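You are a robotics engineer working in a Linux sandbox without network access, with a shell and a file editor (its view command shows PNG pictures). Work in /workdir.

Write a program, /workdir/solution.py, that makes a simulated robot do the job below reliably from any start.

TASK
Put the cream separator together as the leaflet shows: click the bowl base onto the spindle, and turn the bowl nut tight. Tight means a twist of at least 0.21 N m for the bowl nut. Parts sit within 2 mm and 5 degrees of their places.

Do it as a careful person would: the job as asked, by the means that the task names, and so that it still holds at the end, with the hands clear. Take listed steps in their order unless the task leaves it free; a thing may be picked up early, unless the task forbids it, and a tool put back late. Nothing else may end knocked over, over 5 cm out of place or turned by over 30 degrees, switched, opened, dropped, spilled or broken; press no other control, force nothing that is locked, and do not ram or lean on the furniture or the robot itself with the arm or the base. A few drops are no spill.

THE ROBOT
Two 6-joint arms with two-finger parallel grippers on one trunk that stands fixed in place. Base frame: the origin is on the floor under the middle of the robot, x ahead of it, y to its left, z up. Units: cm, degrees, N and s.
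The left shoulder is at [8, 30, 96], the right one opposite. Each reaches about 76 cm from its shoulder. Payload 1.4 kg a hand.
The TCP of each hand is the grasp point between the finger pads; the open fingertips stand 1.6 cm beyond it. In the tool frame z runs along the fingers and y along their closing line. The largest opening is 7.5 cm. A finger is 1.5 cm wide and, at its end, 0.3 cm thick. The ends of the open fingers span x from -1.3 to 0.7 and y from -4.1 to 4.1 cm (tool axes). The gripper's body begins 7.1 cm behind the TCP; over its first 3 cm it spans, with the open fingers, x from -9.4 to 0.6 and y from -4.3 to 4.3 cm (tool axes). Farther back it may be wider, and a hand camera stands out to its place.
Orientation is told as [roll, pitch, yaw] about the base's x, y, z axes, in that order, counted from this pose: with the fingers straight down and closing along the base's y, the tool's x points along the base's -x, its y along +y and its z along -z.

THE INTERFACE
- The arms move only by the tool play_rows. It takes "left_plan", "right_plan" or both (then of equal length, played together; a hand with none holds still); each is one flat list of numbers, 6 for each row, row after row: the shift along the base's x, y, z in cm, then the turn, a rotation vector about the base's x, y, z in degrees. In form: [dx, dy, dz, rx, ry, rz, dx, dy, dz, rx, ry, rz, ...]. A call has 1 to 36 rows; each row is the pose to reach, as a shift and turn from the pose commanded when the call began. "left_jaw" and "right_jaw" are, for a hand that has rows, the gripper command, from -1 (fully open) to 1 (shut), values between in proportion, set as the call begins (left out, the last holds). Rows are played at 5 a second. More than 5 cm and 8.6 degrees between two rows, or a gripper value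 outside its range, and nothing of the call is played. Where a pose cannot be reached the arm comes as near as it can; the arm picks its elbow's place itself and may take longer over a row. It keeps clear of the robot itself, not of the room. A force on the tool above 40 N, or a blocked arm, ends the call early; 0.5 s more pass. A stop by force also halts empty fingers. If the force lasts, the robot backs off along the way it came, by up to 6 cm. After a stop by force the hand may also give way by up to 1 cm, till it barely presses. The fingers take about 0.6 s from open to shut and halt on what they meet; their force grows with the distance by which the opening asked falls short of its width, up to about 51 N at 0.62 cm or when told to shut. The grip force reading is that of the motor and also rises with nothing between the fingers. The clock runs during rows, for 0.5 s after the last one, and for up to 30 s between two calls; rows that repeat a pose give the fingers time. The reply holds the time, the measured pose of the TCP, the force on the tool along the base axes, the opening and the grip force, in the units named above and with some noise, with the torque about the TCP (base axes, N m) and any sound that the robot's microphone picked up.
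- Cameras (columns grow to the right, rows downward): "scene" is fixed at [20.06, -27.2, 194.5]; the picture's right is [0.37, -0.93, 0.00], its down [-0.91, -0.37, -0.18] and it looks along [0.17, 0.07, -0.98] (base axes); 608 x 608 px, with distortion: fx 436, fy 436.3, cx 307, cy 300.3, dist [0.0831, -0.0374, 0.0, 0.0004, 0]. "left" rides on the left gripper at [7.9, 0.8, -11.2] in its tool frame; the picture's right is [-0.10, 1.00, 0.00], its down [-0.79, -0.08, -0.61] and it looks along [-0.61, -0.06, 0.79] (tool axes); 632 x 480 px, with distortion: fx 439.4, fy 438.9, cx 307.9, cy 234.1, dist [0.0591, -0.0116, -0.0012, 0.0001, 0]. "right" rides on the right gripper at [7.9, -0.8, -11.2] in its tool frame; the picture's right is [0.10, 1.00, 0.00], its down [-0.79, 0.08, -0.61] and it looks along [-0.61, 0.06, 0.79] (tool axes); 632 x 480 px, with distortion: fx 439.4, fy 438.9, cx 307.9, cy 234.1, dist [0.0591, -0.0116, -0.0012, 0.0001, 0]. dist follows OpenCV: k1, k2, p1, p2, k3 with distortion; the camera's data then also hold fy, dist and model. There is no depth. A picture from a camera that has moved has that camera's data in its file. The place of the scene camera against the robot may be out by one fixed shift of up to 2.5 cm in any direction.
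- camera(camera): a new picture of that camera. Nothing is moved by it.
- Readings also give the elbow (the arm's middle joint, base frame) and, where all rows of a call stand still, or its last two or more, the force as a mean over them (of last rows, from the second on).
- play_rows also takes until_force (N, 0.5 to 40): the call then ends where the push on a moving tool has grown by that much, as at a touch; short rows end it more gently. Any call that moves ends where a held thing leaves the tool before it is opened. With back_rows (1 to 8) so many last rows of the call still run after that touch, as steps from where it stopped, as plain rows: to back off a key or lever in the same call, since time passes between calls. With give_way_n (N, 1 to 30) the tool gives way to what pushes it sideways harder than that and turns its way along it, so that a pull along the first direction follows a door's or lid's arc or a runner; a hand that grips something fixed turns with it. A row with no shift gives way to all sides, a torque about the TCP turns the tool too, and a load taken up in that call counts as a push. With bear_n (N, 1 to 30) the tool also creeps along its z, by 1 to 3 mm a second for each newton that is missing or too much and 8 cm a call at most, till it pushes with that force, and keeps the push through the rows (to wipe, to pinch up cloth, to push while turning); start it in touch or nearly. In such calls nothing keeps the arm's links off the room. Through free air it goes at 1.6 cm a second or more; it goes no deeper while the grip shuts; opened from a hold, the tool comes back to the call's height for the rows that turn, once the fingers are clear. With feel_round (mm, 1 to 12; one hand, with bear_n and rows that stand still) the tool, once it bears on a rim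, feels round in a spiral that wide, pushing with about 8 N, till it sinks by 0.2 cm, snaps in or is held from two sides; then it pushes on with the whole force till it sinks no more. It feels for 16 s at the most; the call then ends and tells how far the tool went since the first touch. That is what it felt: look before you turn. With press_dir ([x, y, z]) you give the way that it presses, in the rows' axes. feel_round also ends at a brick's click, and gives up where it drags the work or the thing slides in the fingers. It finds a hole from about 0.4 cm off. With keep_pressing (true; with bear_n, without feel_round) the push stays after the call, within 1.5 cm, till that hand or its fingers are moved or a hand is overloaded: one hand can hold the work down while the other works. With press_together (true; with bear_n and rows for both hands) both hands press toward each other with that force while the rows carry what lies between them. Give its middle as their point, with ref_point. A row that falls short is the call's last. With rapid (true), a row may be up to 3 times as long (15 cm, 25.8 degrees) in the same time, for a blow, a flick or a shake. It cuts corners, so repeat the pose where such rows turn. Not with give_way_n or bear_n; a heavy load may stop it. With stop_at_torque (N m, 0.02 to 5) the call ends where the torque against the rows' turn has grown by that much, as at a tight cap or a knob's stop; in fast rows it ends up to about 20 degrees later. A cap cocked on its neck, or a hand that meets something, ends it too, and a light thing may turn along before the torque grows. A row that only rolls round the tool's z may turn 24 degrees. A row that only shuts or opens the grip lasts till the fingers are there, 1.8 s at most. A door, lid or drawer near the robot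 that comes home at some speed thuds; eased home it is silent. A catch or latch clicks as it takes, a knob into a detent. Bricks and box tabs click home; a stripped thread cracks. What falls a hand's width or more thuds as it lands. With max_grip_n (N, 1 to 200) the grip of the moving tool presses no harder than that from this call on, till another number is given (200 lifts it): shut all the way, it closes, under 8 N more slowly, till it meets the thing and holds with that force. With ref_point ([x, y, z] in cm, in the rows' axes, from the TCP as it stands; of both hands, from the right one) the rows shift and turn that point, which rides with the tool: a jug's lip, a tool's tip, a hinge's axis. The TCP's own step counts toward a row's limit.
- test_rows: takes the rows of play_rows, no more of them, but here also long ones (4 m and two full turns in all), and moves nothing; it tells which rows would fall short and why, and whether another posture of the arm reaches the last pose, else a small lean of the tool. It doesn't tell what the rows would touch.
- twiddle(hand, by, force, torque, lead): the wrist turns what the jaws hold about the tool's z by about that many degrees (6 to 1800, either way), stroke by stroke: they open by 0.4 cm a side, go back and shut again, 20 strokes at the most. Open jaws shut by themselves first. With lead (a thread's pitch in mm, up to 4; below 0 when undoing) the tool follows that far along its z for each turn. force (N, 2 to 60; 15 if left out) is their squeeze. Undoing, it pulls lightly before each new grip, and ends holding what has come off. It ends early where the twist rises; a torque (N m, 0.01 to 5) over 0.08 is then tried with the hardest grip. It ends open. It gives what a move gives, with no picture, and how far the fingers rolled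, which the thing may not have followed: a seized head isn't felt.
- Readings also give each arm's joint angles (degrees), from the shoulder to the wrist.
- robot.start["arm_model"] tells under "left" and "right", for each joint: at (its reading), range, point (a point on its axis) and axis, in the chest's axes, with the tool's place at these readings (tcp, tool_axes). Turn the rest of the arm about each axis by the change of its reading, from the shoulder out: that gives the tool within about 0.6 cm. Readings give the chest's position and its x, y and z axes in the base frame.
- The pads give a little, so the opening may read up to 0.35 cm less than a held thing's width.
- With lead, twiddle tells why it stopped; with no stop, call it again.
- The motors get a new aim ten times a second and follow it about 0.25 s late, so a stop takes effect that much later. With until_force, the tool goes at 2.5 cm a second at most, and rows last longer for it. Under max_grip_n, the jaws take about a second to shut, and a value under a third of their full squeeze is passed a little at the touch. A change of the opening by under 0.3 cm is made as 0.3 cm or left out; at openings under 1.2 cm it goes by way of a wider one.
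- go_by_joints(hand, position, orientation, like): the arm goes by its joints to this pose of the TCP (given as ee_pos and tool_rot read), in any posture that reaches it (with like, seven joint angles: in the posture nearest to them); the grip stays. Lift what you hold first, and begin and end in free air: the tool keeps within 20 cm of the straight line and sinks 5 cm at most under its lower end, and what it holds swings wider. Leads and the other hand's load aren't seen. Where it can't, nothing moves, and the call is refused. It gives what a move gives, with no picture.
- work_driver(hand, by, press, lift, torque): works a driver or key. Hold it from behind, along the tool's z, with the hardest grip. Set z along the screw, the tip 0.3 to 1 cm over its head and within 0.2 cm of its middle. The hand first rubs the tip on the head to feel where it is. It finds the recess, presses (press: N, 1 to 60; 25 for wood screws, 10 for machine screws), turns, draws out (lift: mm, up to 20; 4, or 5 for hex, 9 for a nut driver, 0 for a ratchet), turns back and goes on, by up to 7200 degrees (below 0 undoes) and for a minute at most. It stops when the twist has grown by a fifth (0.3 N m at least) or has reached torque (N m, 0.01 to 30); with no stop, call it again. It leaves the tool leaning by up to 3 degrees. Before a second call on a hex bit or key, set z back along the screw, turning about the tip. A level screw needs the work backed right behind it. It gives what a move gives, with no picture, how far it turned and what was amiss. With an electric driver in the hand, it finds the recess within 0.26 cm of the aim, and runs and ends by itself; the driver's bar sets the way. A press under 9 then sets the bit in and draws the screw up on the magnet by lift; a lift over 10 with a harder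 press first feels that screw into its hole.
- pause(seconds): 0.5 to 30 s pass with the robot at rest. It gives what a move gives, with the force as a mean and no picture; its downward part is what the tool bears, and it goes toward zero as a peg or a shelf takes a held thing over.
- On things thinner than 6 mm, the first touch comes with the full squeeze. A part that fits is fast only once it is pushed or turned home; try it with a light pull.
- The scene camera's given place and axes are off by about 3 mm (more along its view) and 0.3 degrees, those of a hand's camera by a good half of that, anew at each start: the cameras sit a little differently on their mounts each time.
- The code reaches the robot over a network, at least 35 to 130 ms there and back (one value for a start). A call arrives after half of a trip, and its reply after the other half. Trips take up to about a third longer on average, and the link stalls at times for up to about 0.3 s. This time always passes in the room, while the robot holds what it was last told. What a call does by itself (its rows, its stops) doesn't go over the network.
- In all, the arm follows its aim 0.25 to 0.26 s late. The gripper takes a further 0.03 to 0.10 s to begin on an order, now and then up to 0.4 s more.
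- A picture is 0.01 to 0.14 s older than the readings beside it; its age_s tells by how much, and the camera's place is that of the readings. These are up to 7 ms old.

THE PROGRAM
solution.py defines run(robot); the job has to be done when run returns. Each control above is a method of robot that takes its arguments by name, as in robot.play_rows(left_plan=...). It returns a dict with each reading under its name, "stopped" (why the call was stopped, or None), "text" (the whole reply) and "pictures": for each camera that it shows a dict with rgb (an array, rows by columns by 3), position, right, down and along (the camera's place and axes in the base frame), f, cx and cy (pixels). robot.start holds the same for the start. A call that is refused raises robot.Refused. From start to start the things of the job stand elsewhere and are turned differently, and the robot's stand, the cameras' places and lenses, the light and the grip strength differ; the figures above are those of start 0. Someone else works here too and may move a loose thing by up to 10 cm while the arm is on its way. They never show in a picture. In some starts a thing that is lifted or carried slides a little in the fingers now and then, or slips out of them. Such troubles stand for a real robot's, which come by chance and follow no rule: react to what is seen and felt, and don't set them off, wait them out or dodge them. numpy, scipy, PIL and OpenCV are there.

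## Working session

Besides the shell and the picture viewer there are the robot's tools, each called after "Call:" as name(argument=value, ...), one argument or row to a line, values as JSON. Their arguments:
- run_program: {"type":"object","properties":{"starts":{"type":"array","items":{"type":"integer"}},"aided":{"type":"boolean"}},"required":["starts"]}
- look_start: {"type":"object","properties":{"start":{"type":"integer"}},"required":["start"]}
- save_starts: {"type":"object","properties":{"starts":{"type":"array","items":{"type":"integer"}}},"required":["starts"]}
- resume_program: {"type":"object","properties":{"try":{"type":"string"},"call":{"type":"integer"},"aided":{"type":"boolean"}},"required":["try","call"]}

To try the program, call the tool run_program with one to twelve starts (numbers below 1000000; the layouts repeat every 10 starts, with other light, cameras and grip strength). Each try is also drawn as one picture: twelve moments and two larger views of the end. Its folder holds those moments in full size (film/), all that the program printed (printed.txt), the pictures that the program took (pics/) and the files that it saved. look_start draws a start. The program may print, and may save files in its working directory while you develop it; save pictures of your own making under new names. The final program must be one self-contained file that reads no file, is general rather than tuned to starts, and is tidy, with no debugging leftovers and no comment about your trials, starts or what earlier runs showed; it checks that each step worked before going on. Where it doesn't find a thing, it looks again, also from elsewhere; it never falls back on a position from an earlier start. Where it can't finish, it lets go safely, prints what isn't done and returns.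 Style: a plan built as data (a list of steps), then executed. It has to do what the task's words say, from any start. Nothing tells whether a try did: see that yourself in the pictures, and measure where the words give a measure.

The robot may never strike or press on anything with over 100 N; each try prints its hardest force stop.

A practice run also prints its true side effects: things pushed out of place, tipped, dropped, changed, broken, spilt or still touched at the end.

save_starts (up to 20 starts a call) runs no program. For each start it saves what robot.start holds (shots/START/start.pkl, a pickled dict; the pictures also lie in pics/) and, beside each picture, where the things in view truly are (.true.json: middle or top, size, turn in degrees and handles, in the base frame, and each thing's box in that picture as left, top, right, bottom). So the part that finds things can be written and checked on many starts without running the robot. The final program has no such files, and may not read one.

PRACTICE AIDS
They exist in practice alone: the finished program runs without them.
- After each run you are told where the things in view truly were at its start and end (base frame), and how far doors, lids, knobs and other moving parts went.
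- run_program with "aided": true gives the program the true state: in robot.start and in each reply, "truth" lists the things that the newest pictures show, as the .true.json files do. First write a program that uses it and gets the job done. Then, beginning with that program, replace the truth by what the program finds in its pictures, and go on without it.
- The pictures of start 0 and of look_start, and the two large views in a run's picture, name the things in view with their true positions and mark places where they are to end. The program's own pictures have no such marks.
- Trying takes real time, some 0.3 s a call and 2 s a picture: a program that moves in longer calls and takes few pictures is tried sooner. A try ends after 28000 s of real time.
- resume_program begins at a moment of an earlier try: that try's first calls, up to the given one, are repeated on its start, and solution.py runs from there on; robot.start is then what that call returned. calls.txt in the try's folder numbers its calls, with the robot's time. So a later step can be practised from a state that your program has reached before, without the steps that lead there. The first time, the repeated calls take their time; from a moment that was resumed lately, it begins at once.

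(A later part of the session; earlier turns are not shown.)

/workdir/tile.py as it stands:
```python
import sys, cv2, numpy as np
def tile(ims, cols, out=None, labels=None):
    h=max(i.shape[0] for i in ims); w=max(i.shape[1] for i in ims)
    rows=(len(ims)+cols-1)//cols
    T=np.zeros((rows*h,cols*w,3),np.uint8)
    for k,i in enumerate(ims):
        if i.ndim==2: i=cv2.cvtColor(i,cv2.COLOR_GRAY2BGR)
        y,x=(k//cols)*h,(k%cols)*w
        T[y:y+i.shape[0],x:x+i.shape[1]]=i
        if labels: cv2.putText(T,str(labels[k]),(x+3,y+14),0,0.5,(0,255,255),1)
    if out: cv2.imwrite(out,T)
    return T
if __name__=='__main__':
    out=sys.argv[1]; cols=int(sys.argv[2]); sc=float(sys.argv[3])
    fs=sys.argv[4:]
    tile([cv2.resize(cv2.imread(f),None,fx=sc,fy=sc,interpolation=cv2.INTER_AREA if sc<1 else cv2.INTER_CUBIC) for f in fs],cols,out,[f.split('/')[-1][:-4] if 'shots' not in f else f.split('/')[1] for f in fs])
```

```bash
cd /workdir && for s in 62 66; do echo == $s; awk '/LEG milk tank/{f=1} f' runs/024_start$s/log.txt | grep -vE "route|settle|trim|state|look |again|plan" | sed -E 's/\| guard est.*\| cham/| cham/; s/\| float est.*\| tank/| tank/; s/\| float est.*//' | cut -c1-200; done
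```

```text
== 62
183|p55 LEG milk tank left 40 1 swing 4.11 15.74 to [64.07  2.   74.  ]
189|p56   aim 0 0.21
193|p57   aim 1 0.07
196|p57   shut [-0.07 -0.03 -0.3 ] 0.51 50.4
198|p57   picture not matched 
198|p58   load 0.69 moved [-0.02 -0.05 -0.02  0.61  0.17 -0.61] tilt 2.66 opening 0.51
202|p58   picture not matched 
202|p59   load 0.81 moved [ 0.02  0.03 -0.06  0.12  0.13  0.04] tilt 0.44 opening 0.51
202|p59   aim 0 0.27
202|p59    TRUTH tank est [ 5.13 15.2  79.74] 
204|p59   picture not matched 
204|p60   load 0.83 moved [ 0.    0.01 -0.03  0.15  0.07 -0.08] tilt 0.35 opening 0.51
204|p60   lowered [-0.06  0.16  0.02] 0.35 [-0.4, 0.5, 1.0]
204|p60    TRUTH tank est [ 5.28 15.17 77.29] 
206|p60 LEG milk tank right 45 1 swing 1.03 11.2 to [ 58.87 -13.02  94.68]
213|p61   aim 0 0.11
216|p61   shut [ 0.02 -0.03 -0.05] 0.53 50.3
218|p61   picture not matched 
218|p62   load 0.67 moved [ 0.06  0.02 -0.05  0.06  0.14  0.2 ] tilt 2.71 opening 0.51
224|p62   picture not matched 
224|p63   load 0.83 moved [ 0.12  0.03 -0.18  0.55 -0.12  0.41] tilt 0.11 opening 0.51
224|p63   aim 0 0.4
228|p63   picture not matched 
228|p64   load 0.84 moved [ 0.    0.03 -0.01 -0.05 -0.03  0.15] tilt 0.28 opening 0.51
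228|p64   aim 1 0.04
228|p64    TRUTH tank est [ 0.02 -0.04 99.65] 
230|p64   picture not matched 
230|p65   load 0.9 moved [ 0.01 -0.   -0.07  0.2   0.25 -0.03] tilt 1.21 opening 0.51
230|p65   lowered [ 0.44 -0.    0.74] 1.21 [2.5, 0.0, 0.1]
230|p65    TRUTH tank est [ 0.39  0.12 98.69] 
231|p65   circled [0.14 0.03 0.66]
233|p65   picture not matched 
233|p66   load 0.92 moved [-0.01 -0.    0.    0.06 -0.04 -0.05] tilt 1.31 opening 0.51
233|p66   lowered [ 0.53 -0.09  0.69] 1.31 [1.4, 0.0, 2.0]
233|p66    TRUTH tank est [ 0.5   0.1  98.64] 
237|p66   picture not matched 
237|p67   load 0.92 moved [ 0.01  0.01  0.   -0.02 -0.    0.05] tilt 0.13 opening 0.51
237|p67   aim 0 0.12
239|p67   picture not matched 
239|p68   load 0.9 moved [-0.    0.    0.01 -0.02 -0.   -0.02] tilt 0.17 opening 0.51
239|p68   aim 1 0.04
239|p68    TRUTH tank est [ 0.02 -0.04 99.68] 
241|p68   picture not matched 
241|p69   load 0.91 moved [-0.02 -0.    0.01  0.02 -0.02 -0.07] tilt 1.38 opening 0.51
241|p69   lowered [ 0.52 -0.02  0.74] 1.38 [1.9, 0.8, 1.8]
241|p69    TRUTH tank est [ 0.47  0.13 98.69] 
242|p69   circled [ 0.   -0.23  0.65]
244|p69   picture not matched cham31
244|p70   load 0.86 moved [ 0.02  0.02  0.02 -0.2   0.07  0.13] tilt 0.2 opening 0.51
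244|p70   lowered [ 0.02 -0.11  0.13] 0.2 [1.7, 0.7, 2.5]
244|p70    TRUTH tank est [ 0.12 -0.11 98.08] 
247|p71   left [0.03 0.01 0.02] 0.84 [ 0.06  0.02  0.04 -0.09  0.42  0.  ]
247|p71    TRUTH tank est [ 0.14 -0.01 97.99] 
247|p71 LEG tank stopper right 50 0 swing 2.86 1.17 to [ 58.85 -13.    95.62]
254|p72   aim 0 0.27
257|p73   aim 1 0.13
260|p73   shut [-0.08 -0.04 -0.32] 2.07 46.1
262|p73   picture not matched 
262|p74   load 0.92 moved [ 0.04 -0.03 -0.15  0.2   1.11 -0.26] tilt 1.95 opening 2.07
265|p75   load 0.93 moved [ 0.01  0.   -0.02 -0.    0.06 -0.  ] tilt 0.42 opening 2.07
265|p75   aim 0 0.14
268|p76   load 0.91 moved [-0.01  0.    0.01 -0.   -0.27  0.  ] tilt 0.36 opening 2.07
268|p76   aim 1 0.02
268|p76    TRUTH stopper est [  0.02   0.02 102.11] | tank est [ 0.1  -0.02 97.97]
270|p77   load 0.91 moved [ 0.03 -0.   -0.04 -0.01  0.27  0.01] tilt 0.26 opening 2.07
270|p77   lowered [ 0.07 -0.04  1.01] 0.26 [2.0, 0.1, 0.6]
270|p77    TRUTH stopper est [  0.12  -0.03 100.58] | tank est [ 0.11 -0.02 97.97]
273|p78   load 0.62 moved [-0.06 -0.   -0.04 -0.    0.05  0.  ] tilt 0.48 opening 2.07
273|p78   press 15 [-0.33  0.03 -0.08] 0.48 [0.7, 0.6, 0.5]
273|p78    TRUTH stopper est [-0.24 -0.06 99.49] | tank est [ 0.11 -0.02 97.97]
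275|p79   load 0.67 moved [-0.06  0.01  0.09 -0.06 -0.85  0.08] tilt 0.4 opening 2.07
275|p79   press 23 [-0.23 -0.04 -0.09] 0.4 [0.2, 0.7, 0.2]
275|p79    TRUTH stopper est [-0.17 -0.13 99.47] | tank est [ 0.11 -0.02 97.97]
277|p80   load 0.67 moved [ 0.04  0.   -0.07 -0.01  0.77  0.01] tilt 0.47 opening 2.07
277|p80   press 30 [-0.34  0.   -0.09] 0.47 [-1.4, -0.1, -0.4]
277|p80    TRUTH stopper est [-0.23 -0.1  99.48] | tank est [ 0.11 -0.02 97.97]
280|p81   left [-0.03  0.01 -0.06] 0.91 [-0.03  0.01 -0.14  1.04 -2.7   0.  ]
280|p81    TRUTH stopper est [-0.16 -0.07 99.42] | tank est [ 0.11 -0.02 97.96]
284|p82   aim 0 0.07
288|p83   left [-0.02  0.04 -0.17] 0.93 [-0.01  0.05 -0.16  0.24 -0.33  0.  ]
288|p83    TRUTH stopper est [ 0.02  0.02 99.4 ] | tank est [ 0.11 -0.02 97.97]
== 66
228|p60 LEG milk tank left 40 1 swing 7.13 16.03 to [63.29  2.   74.  ]
234|p61   aim 0 0.09
239|p61   shut [ 0.04  0.04 -0.15] 0.53 7.9
241|p61   picture not matched 
241|p62   load 0.74 moved [-0.06  0.08  0.22 -0.81 -0.63  0.19] tilt 1.97 opening 0.53
246|p62   picture not matched 
246|p63   load 0.79 moved [ 0.01  0.05 -0.04 -0.07  0.11  0.1 ] tilt 0.86 opening 0.53
246|p63   aim 0 0.24
246|p63    TRUTH tank est [ 4.45 15.33 79.27] 
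248|p63   picture not matched 
248|p64   load 0.81 moved [-0.01  0.02 -0.04  0.11  0.21 -0.12] tilt 0.23 opening 0.52
248|p64   lowered [ 0.08 -0.13  0.08] 0.23 [-0.2, 0.0, 0.9]
248|p64    TRUTH tank est [ 4.65 15.16 77.35] 
250|p64 LEG milk tank right 45 1 swing 10.71 2.27 to [ 58.69 -13.27  94.68]
257|p65   aim 0 0.21
260|p66   aim 1 0.09
263|p66   shut [ 0.14 -0.03  0.02] 0.49 8.6
265|p67   load 0.75 moved [ 0.37  0.28 -0.03 -0.94 -1.26  2.61] tilt 3.55 opening 0.53
270|p67   picture not matched 
270|p68   load 0.9 moved [-0.05  0.02  0.1  -0.18 -0.72  0.07] tilt 0.48 opening 0.53
270|p68   aim 0 0.05
270|p68    TRUTH tank est [-0.04  0.06 99.54] 
272|p69   load 0.81 moved [-0.22 -0.11  0.    0.54 -0.48 -0.99] tilt 1.42 opening 0.49
272|p69   lowered [ 0.33 -0.08  0.62] 1.42 [2.6, 0.9, 0.6]
272|p69    TRUTH tank est [ 0.26  0.14 98.57] 
273|p69   circled [-0.62  0.03 -0.02]
275|p70   load 0.8 moved [-0.    0.   -0.11  0.39 -0.53  0.2 ] tilt 0.37 opening 0.49
275|p70   lowered [-0.48  0.    0.17] 0.37 [1.7, 0.1, -0.3]
275|p70    TRUTH tank est [-0.44 -0.12 98.11] 
278|p71   left [-0.03 -0.02 -0.02] 0.86 [-0.09 -0.03 -0.01 -0.12  0.4   0.  ]
278|p71    TRUTH tank est [-0.05  0.03 97.94] 
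278|p71 LEG tank stopper right 50 0 swing -3.72 2.31 to [ 58.68 -13.3   95.62]
284|p72   aim 0 0.4
288|p73   aim 1 0.04
291|p73   shut [-0.06 -0.04 -0.27] 2.07 48.3
293|p73   picture not matched 
293|p74   load 0.9 moved [ 0.12  0.03 -0.1  -0.1   1.04  0.11] tilt 1.94 opening 2.07
296|p75   load 0.91 moved [ 0.01 -0.   -0.02  0.04  0.05 -0.04] tilt 0.53 opening 2.07
296|p75   aim 0 0.21
299|p76   load 0.9 moved [-0.   -0.    0.01  0.01 -0.13 -0.01] tilt 0.04 opening 2.07
299|p76   aim 1 0.04
299|p76    TRUTH stopper est [  0.06   0.02 102.17] | tank est [ 0.02  0.05 97.92]
301|p77   load 0.94 moved [ 0.02 -0.   -0.02  0.    0.14 -0.  ] tilt 0.22 opening 2.07
301|p77   lowered [-0.01 -0.04  1.26] 0.22 [1.5, 1.3, 1.7]
301|p77    TRUTH stopper est [  0.02  -0.   100.82] | tank est [ 0.03  0.05 97.92]
304|p78   load 0.91 moved [ 0.04  0.   -0.06 -0.03  0.55  0.04] tilt 0.12 opening 2.07
304|p78   press 15 [-0.14 -0.03  0.46] 0.12 [1.0, -0.5, 1.3]
304|p78    TRUTH stopper est [ -0.09  -0.04 100.03] | tank est [ 0.03  0.06 97.92]
306|p79   load 0.92 moved [-0.    0.   -0.   -0.02  0.02  0.02] tilt 0.51 opening 2.07
306|p79   press 23 [-0.22  0.06 -0.24] 0.51 [-0.2, -0.4, -0.3]
306|p79    TRUTH stopper est [-0.15  0.03 99.33] | tank est [ 0.03  0.06 97.92]
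308|p80   load 0.93 moved [-0.01 -0.    0.01 -0.01 -0.08  0.01] tilt 0.45 opening 2.07
308|p80   press 30 [-0.23  0.04 -0.23] 0.45 [-1.3, 0.3, -0.9]
308|p80    TRUTH stopper est [-0.16  0.01 99.33] | tank est [ 0.04  0.06 97.92]
311|p81   left [-0.01 -0.05 -0.21] 0.91 [-0.03 -0.04 -0.22  0.12  0.27 -0.  ]
311|p81    TRUTH stopper est [ 0.01 -0.02 99.34] | tank est [ 0.03  0.06 97.91]
```

```bash
cd /workdir && for s in 60 62 63 65 66 67 69; do echo == $s; awk '/LEG /{k=$3" "$4; a=$5" "$6; t=$0; f=($0 ~ /9[0-9]\.[0-9]+ *\]$/ || $0 ~ /8[0-9]\.[0-9]+ *\]$/); if(f && k ~ /tank$/) print "LEG",k,a,$7,$9,$10} f && k ~ /tank$/ && /lowered|circled|  left|load/{print}' runs/024_start$s/log.txt | cut -c1-110; done
```

```text
== 60
LEG milk tank right 35 1 13.56 13.5
171|p48   load 0.7 moved [-0.03 -0.15 -0.16  1.62 -0.03 -0.9 ] tilt 2.77 opening 0.38
176|p49   load 0.69 moved [-0.14  0.03  0.11 -0.35 -0.76 -0.14] tilt 0.73 opening 0.36
182|p50   load 0.81 moved [-0.01  0.01  0.13  0.06 -1.07 -0.01] tilt 1.15 opening 0.36
184|p51   load 0.9 moved [-0.01 -0.01  0.02  0.05 -0.11 -0.07] tilt 0.65 opening 0.36
184|p51   lowered [ 0.17 -0.06 -0.01] 0.65 [0.0, 0.7, 0.6]
187|p52   left [ 0.   -0.    0.01] 0.67 [ 0.08  0.03 -0.04 -0.07  0.72  0.  ]
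== 62
LEG milk tank right 45 1 1.03 11.2
218|p62   load 0.67 moved [ 0.06  0.02 -0.05  0.06  0.14  0.2 ] tilt 2.71 opening 0.51
224|p63   load 0.83 moved [ 0.12  0.03 -0.18  0.55 -0.12  0.41] tilt 0.11 opening 0.51
228|p64   load 0.84 moved [ 0.    0.03 -0.01 -0.05 -0.03  0.15] tilt 0.28 opening 0.51
230|p65   load 0.9 moved [ 0.01 -0.   -0.07  0.2   0.25 -0.03] tilt 1.21 opening 0.51
230|p65   lowered [ 0.44 -0.    0.74] 1.21 [2.5, 0.0, 0.1]
231|p65   circled [0.14 0.03 0.66]
233|p66   load 0.92 moved [-0.01 -0.    0.    0.06 -0.04 -0.05] tilt 1.31 opening 0.51
233|p66   lowered [ 0.53 -0.09  0.69] 1.31 [1.4, 0.0, 2.0]
237|p67   load 0.92 moved [ 0.01  0.01  0.   -0.02 -0.    0.05] tilt 0.13 opening 0.51
239|p68   load 0.9 moved [-0.    0.    0.01 -0.02 -0.   -0.02] tilt 0.17 opening 0.51
241|p69   load 0.91 moved [-0.02 -0.    0.01  0.02 -0.02 -0.07] tilt 1.38 opening 0.51
241|p69   lowered [ 0.52 -0.02  0.74] 1.38 [1.9, 0.8, 1.8]
242|p69   circled [ 0.   -0.23  0.65]
244|p70   load 0.86 moved [ 0.02  0.02  0.02 -0.2   0.07  0.13] tilt 0.2 opening 0.51
244|p70   lowered [ 0.02 -0.11  0.13] 0.2 [1.7, 0.7, 2.5]
247|p71   left [0.03 0.01 0.02] 0.84 [ 0.06  0.02  0.04 -0.09  0.42  0.  ]
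== 63
LEG milk tank right 50 1 18.74 3.14
531|p142   load 0.72 moved [ 0.14 -0.03  0.41 -0.29  0.15 -0.69] tilt 3.46 opening 0.53
536|p143   load 0.78 moved [ 0.06  0.01 -0.02  0.1   0.14  0.01] tilt 0.88 opening 0.53
539|p144   load 0.78 moved [ 0.    0.02  0.   -0.06 -0.02  0.05] tilt 0.48 opening 0.53
541|p145   load 0.84 moved [-0.03  0.01  0.02 -0.08 -0.03 -0.07] tilt 0.64 opening 0.53
541|p145   lowered [ 0.39 -0.03  0.31] 0.64 [2.7, 1.8, -0.3]
542|p145   circled [-0.01 -0.51  0.24]
544|p146   load 0.84 moved [ 0.02 -0.   -0.03  0.14  0.01 -0.02] tilt 0.46 opening 0.53
544|p146   lowered [ 0.02 -0.26  0.25] 0.46 [-0.5, -0.6, -0.2]
547|p147   left [-0.03 -0.07 -0.02] 0.67 [-0.04 -0.09 -0.01 -0.27  0.26  0.  ]
== 65
LEG milk tank right 50 1 8.38 11.7
299|p85   load 0.65 moved [ 0.07 -0.   -0.08  0.21  0.27  0.09] tilt 3.54 opening 0.51
305|p86   load 0.74 moved [ 0.05  0.06  0.38 -0.95 -0.86  0.3 ] tilt 1.01 opening 0.51
308|p87   load 0.76 moved [-0.03 -0.02  0.02  0.1   0.01 -0.27] tilt 0.21 opening 0.51
310|p88   load 0.78 moved [-0.01 -0.02  0.01  0.11  0.02 -0.2 ] tilt 0.75 opening 0.51
310|p88   lowered [ 0.16 -0.09  0.18] 0.75 [-0.3, 0.2, -2.1]
313|p89   left [0. 0. 0.] 0.53 [-0.    0.06 -0.03 -1.99  1.48 -0.  ]
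== 66
LEG milk tank right 45 1 10.71 2.27
265|p67   load 0.75 moved [ 0.37  0.28 -0.03 -0.94 -1.26  2.61] tilt 3.55 opening 0.53
270|p68   load 0.9 moved [-0.05  0.02  0.1  -0.18 -0.72  0.07] tilt 0.48 opening 0.53
272|p69   load 0.81 moved [-0.22 -0.11  0.    0.54 -0.48 -0.99] tilt 1.42 opening 0.49
272|p69   lowered [ 0.33 -0.08  0.62] 1.42 [2.6, 0.9, 0.6]
273|p69   circled [-0.62  0.03 -0.02]
275|p70   load 0.8 moved [-0.    0.   -0.11  0.39 -0.53  0.2 ] tilt 0.37 opening 0.49
275|p70   lowered [-0.48  0.    0.17] 0.37 [1.7, 0.1, -0.3]
278|p71   left [-0.03 -0.02 -0.02] 0.86 [-0.09 -0.03 -0.01 -0.12  0.4   0.  ]
== 67
LEG milk tank right 40 -1 -11.04 -8.22
269|p73   load 0.72 moved [-0.    0.01 -0.06 -0.35 -0.08  0.22] tilt 1.85 opening 0.49
273|p74   load 0.8 moved [ 0.    0.03 -0.01 -0.37  0.08  0.34] tilt 0.71 opening 0.49
276|p75   load 0.78 moved [ 0.01  0.02 -0.01 -0.17  0.11  0.15] tilt 0.31 opening 0.49
278|p76   load 0.74 moved [-0.03  0.    0.04  0.12 -0.06  0.05] tilt 0.41 opening 0.49
278|p76   lowered [ 0.12  0.11 -0.09] 0.41 [3.0, 0.3, -0.5]
281|p77   left [-0.03  0.01 -0.02] 0.78 [-0.04  0.01 -0.02  0.03  0.34  0.  ]
== 69
LEG milk tank right 50 1 10.54 2.73
249|p66   load 0.65 moved [ 0.12 -0.07  0.53 -0.55  0.9  -1.16] tilt 4.45 opening 0.48
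254|p67   load 0.61 moved [ 0.03  0.01  0.05 -0.22  0.06  0.22] tilt 1.42 opening 0.48
257|p68   load 0.59 moved [ 0.01  0.03  0.01 -0.14  0.02  0.1 ] tilt 0.45 opening 0.48
259|p69   load 0.64 moved [-0.02 -0.01 -0.02  0.11 -0.03 -0.14] tilt 0.52 opening 0.48
259|p69   lowered [0.27 0.11 0.22] 0.52 [1.0, 0.5, -0.9]
262|p70   left [0. 0. 0.] 0.37 [-0.17  0.6   0.2   5.84  2.13  0.31]
264|p71   left [0. 0. 0.] 0.31 [-0.22  0.44  0.26  6.74  1.86  0.37]
266|p72   left [0. 0. 0.] 0.35 [-0.15  0.55  0.26  5.47  2.52  0.18]
268|p73   left [0. 0. 0.] 0.34 [-0.25  0.48  0.3   6.29  1.79  0.35]
LEG milk tank right 40 1 7.24 12.76
303|p87   load 0.91 moved [ 0.03  0.07 -0.07 -0.16 -0.16  0.47] tilt 1.64 opening 0.52
307|p88   load 0.87 moved [ 0.03  0.03 -0.07  0.01 -0.12  0.3 ] tilt 0.32 opening 0.52
312|p89   load 0.87 moved [ 0.    0.02 -0.   -0.09 -0.08  0.13] tilt 0.23 opening 0.52
314|p90   load 0.85 moved [-0.02 -0.05 -0.05  0.33  0.19 -0.29] tilt 0.72 opening 0.52
314|p90   lowered [-0.05 -0.11  0.02] 0.72 [1.5, 1.6, 0.1]
317|p91   left [ 0.01 -0.    0.  ] 0.74 [-0.02 -0.01  0.03 -0.17  0.5   0.  ]
```

```bash
cd /workdir && cat dv.py; python3 - <<'E'
import cv2,numpy as np
ims=[cv2.resize(cv2.imread(f'runs/024_start{s}/dev/{n:03d}.jpg'),None,fx=.62,fy=.62,interpolation=cv2.INTER_AREA) for s,n in ((62,64),(62,70),(69,68),(69,70))]
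cv2.imwrite('v/t.jpg',np.vstack([np.hstack(ims[:2]),np.hstack(ims[2:])]))
E
```

```text
import sys,cv2
from tile import tile
# dv.py RUN x y w h scale cols pic... (dev overlays, upright, coordinates in the 2x picture)
run=sys.argv[1]; x,y,w,h=map(int,sys.argv[2:6]); sc=float(sys.argv[6]); cols=int(sys.argv[7]); ns=list(map(int,sys.argv[8:]))
base=run if '/' in run else 'runs/'+run
ims=[cv2.resize(cv2.imread(f'{base}/dev/{n:03d}.jpg')[::-1,::-1][y:y+h,x:x+w],None,fx=sc,fy=sc,interpolation=cv2.INTER_AREA) for n in ns]
tile(ims,cols,'v/t.jpg',ns)
```

View /workdir/v/t.jpg

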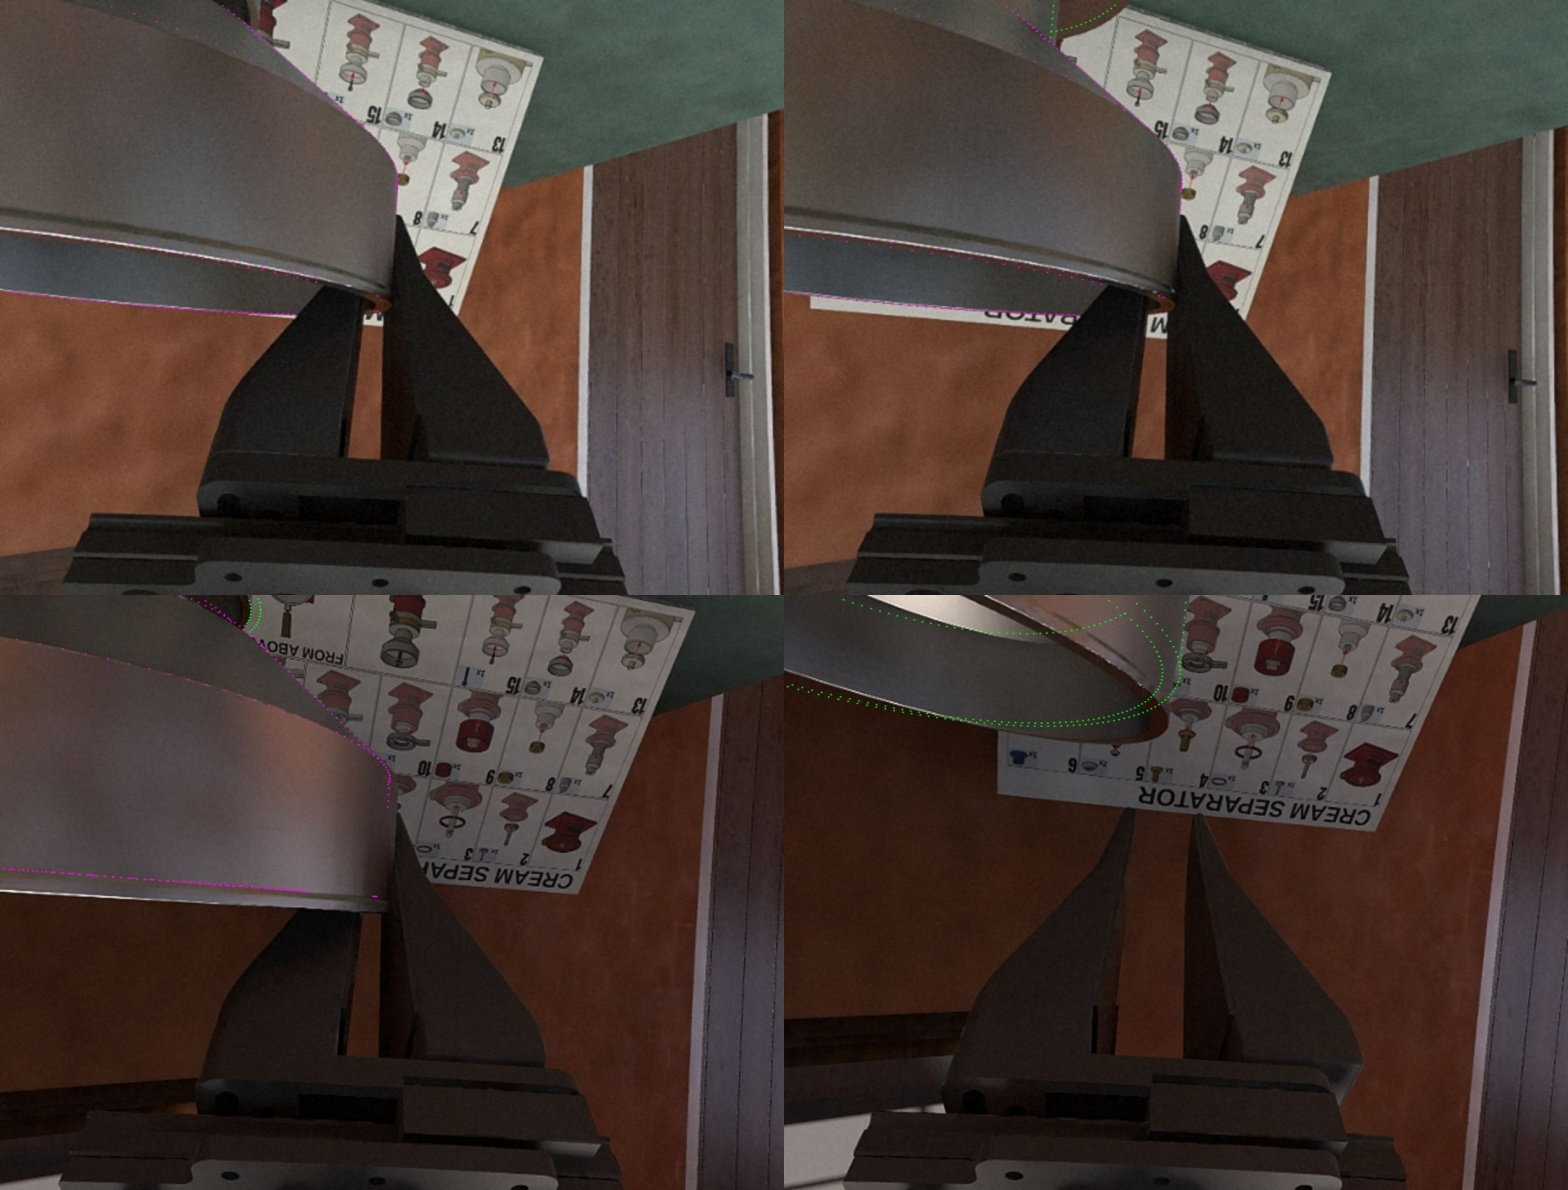

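```bash
cd /workdir && for s in 62 63 65 66 67 69; do echo == $s; awk '/LEG tank stopper/{f=1} f' runs/024_start$s/log.txt | grep -E "TRUTH|press|lowered|  left" | python3 -c "
import sys,re
last=''
for l in sys.stdin:
    if 'TRUTH' in l:
        print(last.strip()[:62].ljust(62),' '.join(re.sub(r'\s+',' ',m) for m in re.findall(r'true (\[\s*[-0-9.]+\s+[-0-9.]+)',l))); last=''
    else: last=l
"; done
```

```text
== 62
                                                               [ 58.9 -12.8 [ 58.6 -13. [ 58.7 -12.89 [ 58.67 -12.9 [ 58.8 -12.9
270|p77   lowered [ 0.07 -0.04  1.01] 0.26 [2.0, 0.1, 0.6]     [ 58.9 -12.8 [ 58.6 -13. [ 58.7 -12.89 [ 58.67 -12.9 [ 58.8 -12.9
273|p78   press 15 [-0.33  0.03 -0.08] 0.48 [0.7, 0.6, 0.5]    [ 58.9 -12.8 [ 58.6 -13. [ 58.7 -12.89 [ 58.67 -12.9 [ 58.8 -12.9
275|p79   press 23 [-0.23 -0.04 -0.09] 0.4 [0.2, 0.7, 0.2]     [ 58.9 -12.8 [ 58.6 -13. [ 58.7 -12.89 [ 58.67 -12.9 [ 58.8 -12.9
277|p80   press 30 [-0.34  0.   -0.09] 0.47 [-1.4, -0.1, -0.4] [ 58.9 -12.8 [ 58.6 -13. [ 58.7 -12.89 [ 58.67 -12.9 [ 58.8 -12.9
280|p81   left [-0.03  0.01 -0.06] 0.91 [-0.03  0.01 -0.14  1. [ 58.9 -12.8 [ 58.6 -13. [ 58.7 -12.89 [ 58.67 -12.9 [ 58.8 -12.9
288|p83   left [-0.02  0.04 -0.17] 0.93 [-0.01  0.05 -0.16  0. [ 58.9 -12.8 [ 58.6 -13. [ 58.7 -12.89 [ 58.67 -12.9 [ 58.8 -12.9
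== 63
                                                               [ 58.9 -13.4 [ 58.5 -13.1 [ 58.66 -13.23 [ 58.64 -13.1 [ 58.7 -13.2
570|p153   lowered [0.11 0.03 1.07] 0.52 [2.4, 0.3, 0.8]       [ 58.9 -13.4 [ 58.5 -13.1 [ 58.66 -13.23 [ 58.64 -13.1 [ 58.7 -13.2
573|p154   press 15 [0.01 0.1  0.34] 0.63 [-1.1, 0.0, 0.5]     [ 59. -13.4 [ 58.6 -13.1 [ 58.66 -13.13 [ 58.64 -13.1 [ 58.8 -13.2
575|p155   press 23 [-0.17 -0.15 -0.24] 0.99 [0.0, 1.1, -0.2]  [ 59. -13.4 [ 58.6 -13.1 [ 58.66 -13.13 [ 58.64 -13.1 [ 58.8 -13.2
577|p156   press 30 [-0.28 -0.14 -0.25] 1.7 [-0.2, -0.4, -0.9] [ 59. -13.4 [ 58.6 -13.1 [ 58.66 -13.13 [ 58.64 -13.1 [ 58.8 -13.2
580|p157   left [-0.   -0.02  0.03] 0.82 [ 0.01 -0.02 -0.2   0 [ 59. -13.4 [ 58.6 -13.1 [ 58.66 -13.13 [ 58.64 -13.1 [ 58.8 -13.2
== 65
                                                               [ 58.5 -12.9 [ 58.7 -12.8 [ 58.52 -12.97 [ 58.6 -13. [ 58.53 -13.01
336|p95   lowered [-0.04  0.01  1.06] 0.28 [2.4, 0.1, 1.5]     [ 58.5 -12.9 [ 58.7 -12.8 [ 58.52 -12.97 [ 58.6 -13. [ 58.53 -13.01
339|p96   press 15 [ 0.11 -0.18  0.25] 0.95 [-2.0, -0.1, 1.4]  [ 58.5 -13. [ 59. -12.7 [ 58.66 -12.95 [ 58.8 -12.9 [ 58.73 -12.91
341|p97   press 23 [ 0.01 -0.36 -0.24] 0.12 [-1.2, 0.4, 0.8]   [ 58.5 -13. [ 59. -12.7 [ 58.66 -12.95 [ 58.8 -12.9 [ 58.73 -12.91
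343|p98   press 30 [-0.09 -0.35 -0.25] 0.77 [-0.3, -0.1, -0.5] [ 58.5 -13. [ 58.9 -12.7 [ 58.66 -12.95 [ 58.8 -12.9 [ 58.73 -12.91
346|p99   left [ 0.03 -0.08  0.09] 0.89 [ 0.03 -0.07 -0.15  0. [ 58.5 -13. [ 58.9 -12.7 [ 58.66 -12.95 [ 58.8 -12.9 [ 58.73 -12.91
354|p101   left [ 0.04 -0.08 -0.09] 0.9 [ 0.04 -0.07 -0.1   0. [ 58.5 -13. [ 58.9 -12.7 [ 58.66 -12.95 [ 58.8 -12.9 [ 58.73 -12.91
== 66
                                                               [ 58.5 -12.9 [ 58.4 -13. [ 58.43 -12.91 [ 58.4 -13.03 [ 58.4 -12.9
301|p77   lowered [-0.01 -0.04  1.26] 0.22 [1.5, 1.3, 1.7]     [ 58.5 -12.9 [ 58.4 -13. [ 58.43 -12.91 [ 58.4 -13.03 [ 58.4 -12.9
304|p78   press 15 [-0.14 -0.03  0.46] 0.12 [1.0, -0.5, 1.3]   [ 58.6 -12.9 [ 58.4 -13. [ 58.43 -12.91 [ 58.5 -13.03 [ 58.5 -12.9
306|p79   press 23 [-0.22  0.06 -0.24] 0.51 [-0.2, -0.4, -0.3] [ 58.6 -12.9 [ 58.4 -13. [ 58.43 -12.91 [ 58.5 -13.03 [ 58.5 -12.9
308|p80   press 30 [-0.23  0.04 -0.23] 0.45 [-1.3, 0.3, -0.9]  [ 58.6 -12.9 [ 58.4 -13. [ 58.43 -12.91 [ 58.5 -13.03 [ 58.5 -12.9
311|p81   left [-0.01 -0.05 -0.21] 0.91 [-0.03 -0.04 -0.22  0. [ 58.6 -12.9 [ 58.4 -13. [ 58.43 -12.91 [ 58.5 -13.03 [ 58.5 -12.9
== 67
                                                               [ 58.4 -13. [ 58.5 -12.89 [ 58.5 -13. [ 58.5 -12.9 [ 58.5 -12.93
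308|p83   lowered [0.19 0.05 1.55] 0.87 [0.8, 0.4, 0.7]        [ 58.4 -13. [ 58.5 -12.89 [ 58.5 -13. [ 58.5 -12.9 [ 58.5 -12.93
311|p84   lowered [-0.22  0.08  0.89] 0.88 [1.8, -0.1, 0.0]    [ 58.4 -13. [ 58.4 -12.89 [ 58.5 -13. [ 58.5 -12.9 [ 58.5 -12.93
314|p85   press 15 [-0.33 -0.   -0.19] 0.93 [-2.2, -0.7, -4.2] [ 58.4 -13. [ 58.5 -12.89 [ 58.6 -12.9 [ 58.6 -12.9 [ 58.5 -12.93
316|p86   press 23 [-0.3   0.   -0.18] 0.54 [0.8, 0.5, 0.0]    [ 58.4 -13. [ 58.5 -12.89 [ 58.6 -12.9 [ 58.6 -12.9 [ 58.5 -12.93
318|p87   press 30 [-0.29  0.11 -0.18] 0.78 [-1.9, -1.6, -3.0] [ 58.4 -13. [ 58.5 -12.89 [ 58.6 -12.9 [ 58.6 -12.9 [ 58.5 -12.93
321|p88   left [-0.05  0.02 -0.18] 0.92 [-0.07  0.01 -0.19 -0. [ 58.4 -13. [ 58.5 -12.89 [ 58.6 -12.9 [ 58.6 -12.9 [ 58.5 -12.93
== 69
                                                               [ 58.6 -13. [ 58.83 -12.91 [ 58.8 -13. [ 58.7 -12.93 [ 58.8 -12.8
335|p96   lowered [0.2  0.03 0.97] 0.25 [1.2, 0.1, 0.7]        [ 58.6 -13. [ 58.83 -12.91 [ 58.8 -13. [ 58.7 -12.93 [ 58.8 -12.8
338|p97   press 15 [ 0.17 -0.18  0.55] 0.35 [-1.1, -1.3, 0.6]  [ 58.6 -13. [ 58.83 -12.91 [ 58.8 -13. [ 58.7 -12.93 [ 58.9 -12.8
340|p98   press 23 [ 0.26 -0.07  0.1 ] 0.78 [-1.8, -1.0, 0.4]  [ 58.6 -13. [ 58.83 -12.91 [ 58.8 -13. [ 58.7 -12.93 [ 58.9 -12.8
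342|p99   press 30 [ 0.29 -0.15 -0.17] 0.87 [-1.2, -0.7, -1.0] [ 58.6 -13. [ 58.83 -12.91 [ 58.8 -13. [ 58.7 -12.93 [ 58.9 -12.8
345|p100   left [-0.01 -0.03  0.1 ] 0.84 [-0.01 -0.02 -0.17  0 [ 58.6 -13. [ 58.83 -12.91 [ 58.8 -13. [ 58.7 -12.93 [ 58.9 -12.8
```

View /workdir/runs/024_start62/film.png

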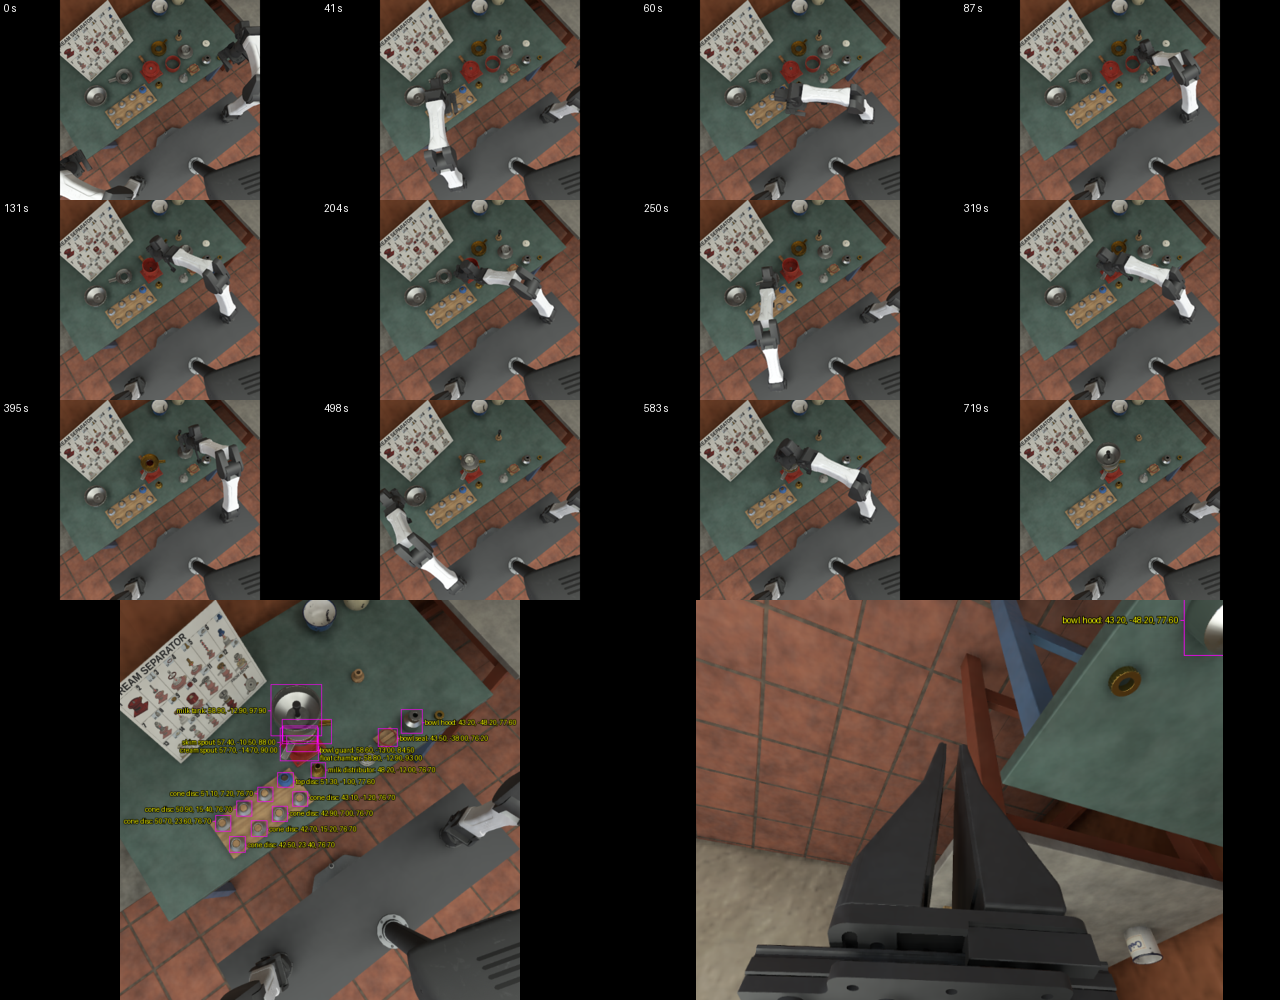

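```bash
cd /workdir && ls start0 start0/pics runs/024_start62/film; python3 -c "
from PIL import Image
print(Image.open('start0/pics/000_scene.png').size, Image.open('runs/024_start62/film.png').size)"
```

```text
runs/024_start62/film:
00_0s.png
01_41s.png
02_60s.png
03_87s.png
04_131s.png
05_204s.png
06_250s.png
07_319s.png
08_395s.png
09_498s.png
10_583s.png
11_719s.png

start0:
pics

start0/pics:
000_left.json
000_left.png
000_right.json
000_right.png
000_scene.json
000_scene.png
(608, 608) (1280, 1000)
```

```bash
cd /workdir && cat lg.sh; W=190 ./lg.sh 024_start61 24 91 | grep -v TRUTH | head -90
```

```text
#!/bin/bash
# lg.sh run from to : short log
awk -F'|' -v a=${2:-0} -v b=${3:-99999} '$1+0>=a && $1+0<=b' runs/$1*/log.txt | grep -v -E "route 1 |state|plan " | sed -E -e 's/ +/ /g' -e 's/\[ /[/g' -e 's/(^|[^0-9])0\./\1./g' | cut -c1-${W:-150}
24|p11 look right jump [-.1 .09 -.02 .04 .03 .07] guar98 nut94 seal86 stan90 crea77 floa62 base82 cham76 hood70
24|p11 bowl guard [54.38 -28.11 73.99] -.0 True
24|p11 milk distributor [39.92 -20.5 74.01] -.0 True
24|p11 bowl nut [48.3 -59.53 74. ] .0 True
24|p11 bowl seal [41.96 -37.48 76.02] .51 True
24|p11 seal stand [41.93 -37.48 74.02] -166.98 True
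24|p11 tank stopper [73.63 -43.75 74.65] -.0 True
24|p11 holder [73.64 -43.74 73.97] -.0 True
24|p11 cream spout [73.24 -27. 74. ] -62.83 True
24|p11 top disc [51.25 1.79 76.08] .0 True
24|p11 peg [51.25 1.79 73.98] .0 False
24|p11 milk float [59.75 -54.54 74. ] -.0 True
24|p11 cone disc [43.02 9.91 76.12] .01 True
24|p11 peg [43. 9.89 74.02] .01 True
24|p11 cone disc [43.06 1.73 76.11] -.0 True
24|p11 peg [43.06 1.73 74.01] -.0 False
24|p11 cone disc [51.15 26.32 76.1 ] .0 True
24|p11 peg [51.15 26.32 74. ] .0 False
24|p11 cone disc [51.21 9.95 76.1 ] -.0 True
24|p11 peg [51.21 9.95 74. ] -.0 False
24|p11 cone disc [42.97 26.28 76.1 ] .0 True
24|p11 peg [42.94 26.26 74. ] .0 True
24|p11 cone disc [51.19 18.15 76.09] -.0 True
24|p11 peg [51.19 18.15 73.99] -.0 False
24|p11 bowl base [40.29 -28.19 74. ] .01 True
24|p11 cone disc [43.02 18.14 76.1 ] -.0 True
24|p11 peg [43.06 18.16 74. ] -.0 True
24|p11 milk tank [68.41 24.02 74.01] -.0 True
24|p11 skim spout [65.21 1.67 74. ] 59.97 True
24|p11 float chamber [54.43 -41.45 74. ] -.0 True
24|p11 bowl hood [39.86 -47.92 74. ] -.0 True
24|p11 drive unit [58.42 -12.71 73.97] -2.12 True
24|p11 LEG bowl guard right 35 -1 swing -2.22 -.35 to [58.42 -12.71 81.83]
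27|p11 settle [-.01 -. -.04] err [.03 -.06 .03 -.04 .08 .04] bias [. . . . . .]
28|p11 nudged float chamber [-.05 .04 -. . . . ] .52 .74
28|p12 look right jump [.21 -.09 .06 -.09 .17 .1 ] guar63 stop80 hold85 crea76 cham73 unit37
28|p12 aim 0 .28
29|p12 settle [. -.05 -.02] err [.13 -.05 .02 .01 .25 .23] bias [. . . . . .]
30|p13 look right jump [.03 .02 .02 -. -.01 .03] guar79 stop82 hold85 crea76 cham76 unit30
30|p13 aim 1 .06
31|p13 trim [-.04 .02 -.04] err [.08 -.05 .06 -.17 .26 .26]
33|p13 shut [-.02 -. -.09] .36 53.7
35|p13 again .45 .78
35|p14 look right jump [.02 -.05 -.13 .1 .22 -.05] stop83 hold85 crea82 cham77 unit41
35|p14 load .96 moved [-.06 -.01 .03 .11 .05 .12] tilt 2.28 opening .36
35|p14 route 3 -.44
37|p14 settle [-.52 -.23 -1.02] err [-.11 -.96 .18 -1. -.49 .28] bias [. . . . . .]
38|p14 settle [-.26 -.04 -.29] err [-.09 -.17 -.05 -.49 -.19 .03] bias [-.09 -.77 .14 -.8 -.4 .22]
39|p14 picture not matched 
39|p15 look right jump [. . . . . .] 
39|p15 load .81 moved [.04 -.06 .1 .52 -.65 -.42] tilt .91 opening .29
39|p15 aim 0 .25
40|p15 settle [-.2 -.07 -.21] err [.02 -.47 .6 -.86 .05 .18] bias [-.09 -.77 .14 -.8 -.4 .22]
41|p15 settle [-.1 -.06 -.1 ] err [.05 .26 -.62 .25 . -.07] bias [-.07 -1.14 .62 -1.49 -.35 .36]
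42|p15 settle [.04 -.02 .06] err [.05 -.01 .1 -.02 .06 -.01] bias [-.04 -.99 .25 -1.34 -.35 .32]
43|p15 picture not matched 
43|p16 look right jump [. . . . . .] 
43|p16 load .89 moved [-.03 -.01 .02 .14 -.24 -.06] tilt .34 opening .29
43|p16 aim 1 .08
45|p17 look right jump [.03 -.06 -.01 .02 .03 -.02] crea77 unit65
45|p17 load .77 moved [.06 . -.03 -.06 .34 -.05] tilt .09 opening .29
45|p17 brink [.03 -.14 .2 ]
48|p17 settle [.02 -.04 .1 ] err [-.02 .57 -.86 .67 -.2 -.04] bias [-.04 -.99 .25 -1.34 -.35 .32]
49|p17 picture not matched 
49|p18 look right jump [. . . . . .] 
49|p18 load .81 moved [-.02 -. .02 .04 -.08 .02] tilt .48 opening .29
49|p18 aim 0 .06
51|p19 look right jump [.03 -.09 -. .01 .03 -.09] crea77 unit63
51|p19 load .73 moved [.03 . -.02 -.05 .16 -.04] tilt .1 opening .29
51|p19 brink [.03 -.09 .16]
51|p19 trim [.03 -.09 .16] err [-.03 .25 -.13 .14 -.06 .02]
53|p20 look right jump [.01 -. . .02 .03 .01] crea74 unit95
53|p20 load .8 moved [-.01 -. -. -.01 -.03 .01] tilt .04 opening .29
53|p20 lowered [-.04 -.05 .07] .04 [.2, -.4, -1.7]
56|p21 look right jump [.01 -.01 -.05 -.01 .06 -.07] guar97 crea66 unit70
56|p21 left [-.02 -.06 .01] .97 [-.07 -.08 .03 .07 .28 -. ]
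56|p21 LEG skim spout right 40 1 swing 11.86 -19.1 to [41.9 -10. 74. ]
57|p21 route 2 .07
60|p21 settle [.34 .4 .96] err [.03 .73 -.06 .94 .6 -.26] bias [-.04 -.99 .25 -1.34 -.35 .32]
61|p21 settle [.13 .07 .06] err [-.01 .02 -.11 .52 -.06 -.06] bias [-.02 -.41 .2 -.58 .13 .12]
62|p21 again .45 .45
62|p21 nudged skim spout [.18 .29 . -. . .51] .36 .68
62|p22 look right jump [-.12 .08 -.07 .07 .04 .12] tank70 skim67
62|p22 aim 0 .19
63|p22 settle [-.37 -.18 -1.81] err [-.05 -1. -1. 1. -.11 -.21] bias [-.02 -.41 .2 -.58 .13 .12]
64|p22 settle [.13 .06 .09] err [.01 -.92 1. -1. -. .04] bias [-.06 -1.21 -.6 .22 .04 -.05]
65|p22 settle [.13 .17 .21] err [-.08 -.19 .65 .02 -.04 .04] bias [-.05 -1.76 -. -.38 .04 -.03]
66|p22 settle [.09 .08 .03] err [-.06 -.16 .28 .16 -.18 -.07] bias [-.09 -1.83 .26 -.38 .02 -.01]
67|p22 again .15 .41
67|p22 nudged skim spout [.15 .26 . -. . .05] .34 .63
```

```bash
cd /workdir && W=190 ./lg.sh 024_start61 67 91 | grep -v TRUTH | head -70; python3 - <<'E'
import cv2,numpy as np,glob
fs=sorted(glob.glob('runs/024_start61/film/*'))
print(fs)
ims=[cv2.imread(f) for f in fs[6:12]]
print(ims[0].shape)
cv2.imwrite('v/t.jpg',np.vstack([np.hstack([cv2.resize(i[100:480,100:520],None,fx=1.25,fy=1.25) for i in ims[k:k+3]]) for k in (0,3)]))
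E
```

```text
67|p22 again .15 .41
67|p22 nudged skim spout [.15 .26 . -. . .05] .34 .63
67|p23 look right jump [-.17 -.01 -.14 -.08 .25 .12] tank61 skim62
67|p23 aim 1 .24
68|p23 settle [.39 .25 1.75] err [.02 1. .05 .14 .09 .13] bias [-.09 -1.83 .26 -.38 .02 -.01]
69|p23 settle [-.07 -.11 -.31] err [.06 -1. 1. -1. .04 .04] bias [-.07 -1.03 .3 -.27 .09 .09]
70|p23 settle [.55 .36 1.71] err [-.03 1. -.15 .93 -.04 .12] bias [-.03 -1.63 .9 -.87 .12 .11]
71|p23 settle [-.41 -.24 -.64] err [-.05 -.73 .72 -1. -.15 -.03] bias [-.04 -1.23 .84 -.5 .11 .16]
72|p23 settle [1.09 .57 3.46] err [.13 1. -.87 1. .14 -.06] bias [-.06 -1.49 1.09 -.85 .05 .15]
73|p23 settle [-.16 .05 -.08] err [-.17 .49 -1. .43 -.24 .1 ] bias [-.02 -1.14 .79 -.5 .1 .13]
74|p23 again .35 .35
74|p23 picture not matched tank36 skim34
74|p23 spot skim spout [65.5 2.21 74. ] [65.68 2.5 74. ] .52
74|p24 look right jump [. . . . -. .] tank0 skim52
74|p24 aim 2 .29
75|p24 settle [-1.5 -1.36 -2.9 ] err [.13 1. -1. 1. -.68 .08] bias [-.02 -1.14 .79 -.5 .1 .13]
76|p24 settle [-1.43 -.65 -2.47] err [-.05 1. -1. 1. .55 -.13] bias [.09 -.34 -.01 .3 -.44 .2 ]
77|p24 STOPPED stopped in row 10 (right hand): the force on the tool passed its limit at 65 N (the readings are from after the stop); the commanded pose is now the measured one
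77|p24 []
77|p24 TROUBLE stopped in row 10 (right hand): the force on the tool passed its limit at 65 N (the readings are from after the stop); the commanded pose is now the measured one 
79|p24 LEG skim spout right 45 1 swing 13.44 -19.1 to [41.9 -10. 74. ]
82|p24 settle [.1 .27 .56] err [-.05 -1. 1. -1. .49 .5 ] bias [.06 .26 -.61 .9 -.11 .12]
83|p24 settle [.31 .19 1.5 ] err [.04 -1. 1. -1. .12 .15] bias [.02 -.54 .19 .1 .28 .52]
84|p24 settle [.44 .32 1.73] err [-.02 -1. 1. -1. -.02 -.06] bias [.04 -1.14 .79 -.5 .35 .61]
85|p24 settle [.37 .43 1.99] err [-.13 -1. 1. -1. .04 .16] bias [.04 -1.54 1.19 -.9 .35 .59]
86|p24 settle [.57 .28 2.38] err [.1 -1. 1. -1. .14 .1 ] bias [-.01 -1.89 1.54 -1.25 .36 .64]
87|p24 settle [.53 .32 2.46] err [.06 -1. 1. -1. .19 .14] bias [.03 -2.24 1.89 -1.6 .41 .68]
88|p24 settle [.67 .33 2.86] err [.12 -1. 1. -1. .17 .14] bias [.05 -2.59 2.24 -1.95 .48 .72]
89|p24 settle [.76 .39 3.22] err [.11 -1. 1. -1. .07 -.11] bias [.09 -2.94 2.59 -2.3 .53 .77]
90|p24 again .28 .3
90|p24 picture not matched tank57 skim5
90|p24 nudged milk tank [.23 -.13 -. -. -. . ] 0 .58
90|p24 spot skim spout [65.68 2.5 74. ] [63.65 2.01 74. ] .19
90|p25 look right jump [. . . -. -. .] tank58 skim0
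90|p25 TROUBLE the skim spout is not where it was 
90|p25 FIND skim spout [65.68 2.5 74. ] True
91|p25 STOPPED stopped in row 36 (right hand): the arm was blocked; the commanded pose is now the measured one
91|p25 []
91|p25 TROUBLE stopped in row 36 (right hand): the arm was blocked; the commanded pose is now the measured one 
91|p25 Traceback (most recent call last):
['runs/024_start61/film/00_0s.png', 'runs/024_start61/film/01_7s.png', 'runs/024_start61/film/02_47s.png', 'runs/024_start61/film/03_60s.png', 'runs/024_start61/film/04_72s.png', 'runs/024_start61/film/05_89s.png', 'runs/024_start61/film/06_106s.png', 'runs/024_start61/film/07_129s.png', 'runs/024_start61/film/08_160s.png', 'runs/024_start61/film/09_182s.png', 'runs/024_start61/film/10_229s.png', 'runs/024_start61/film/11_247s.png']
(400, 640, 3)
```

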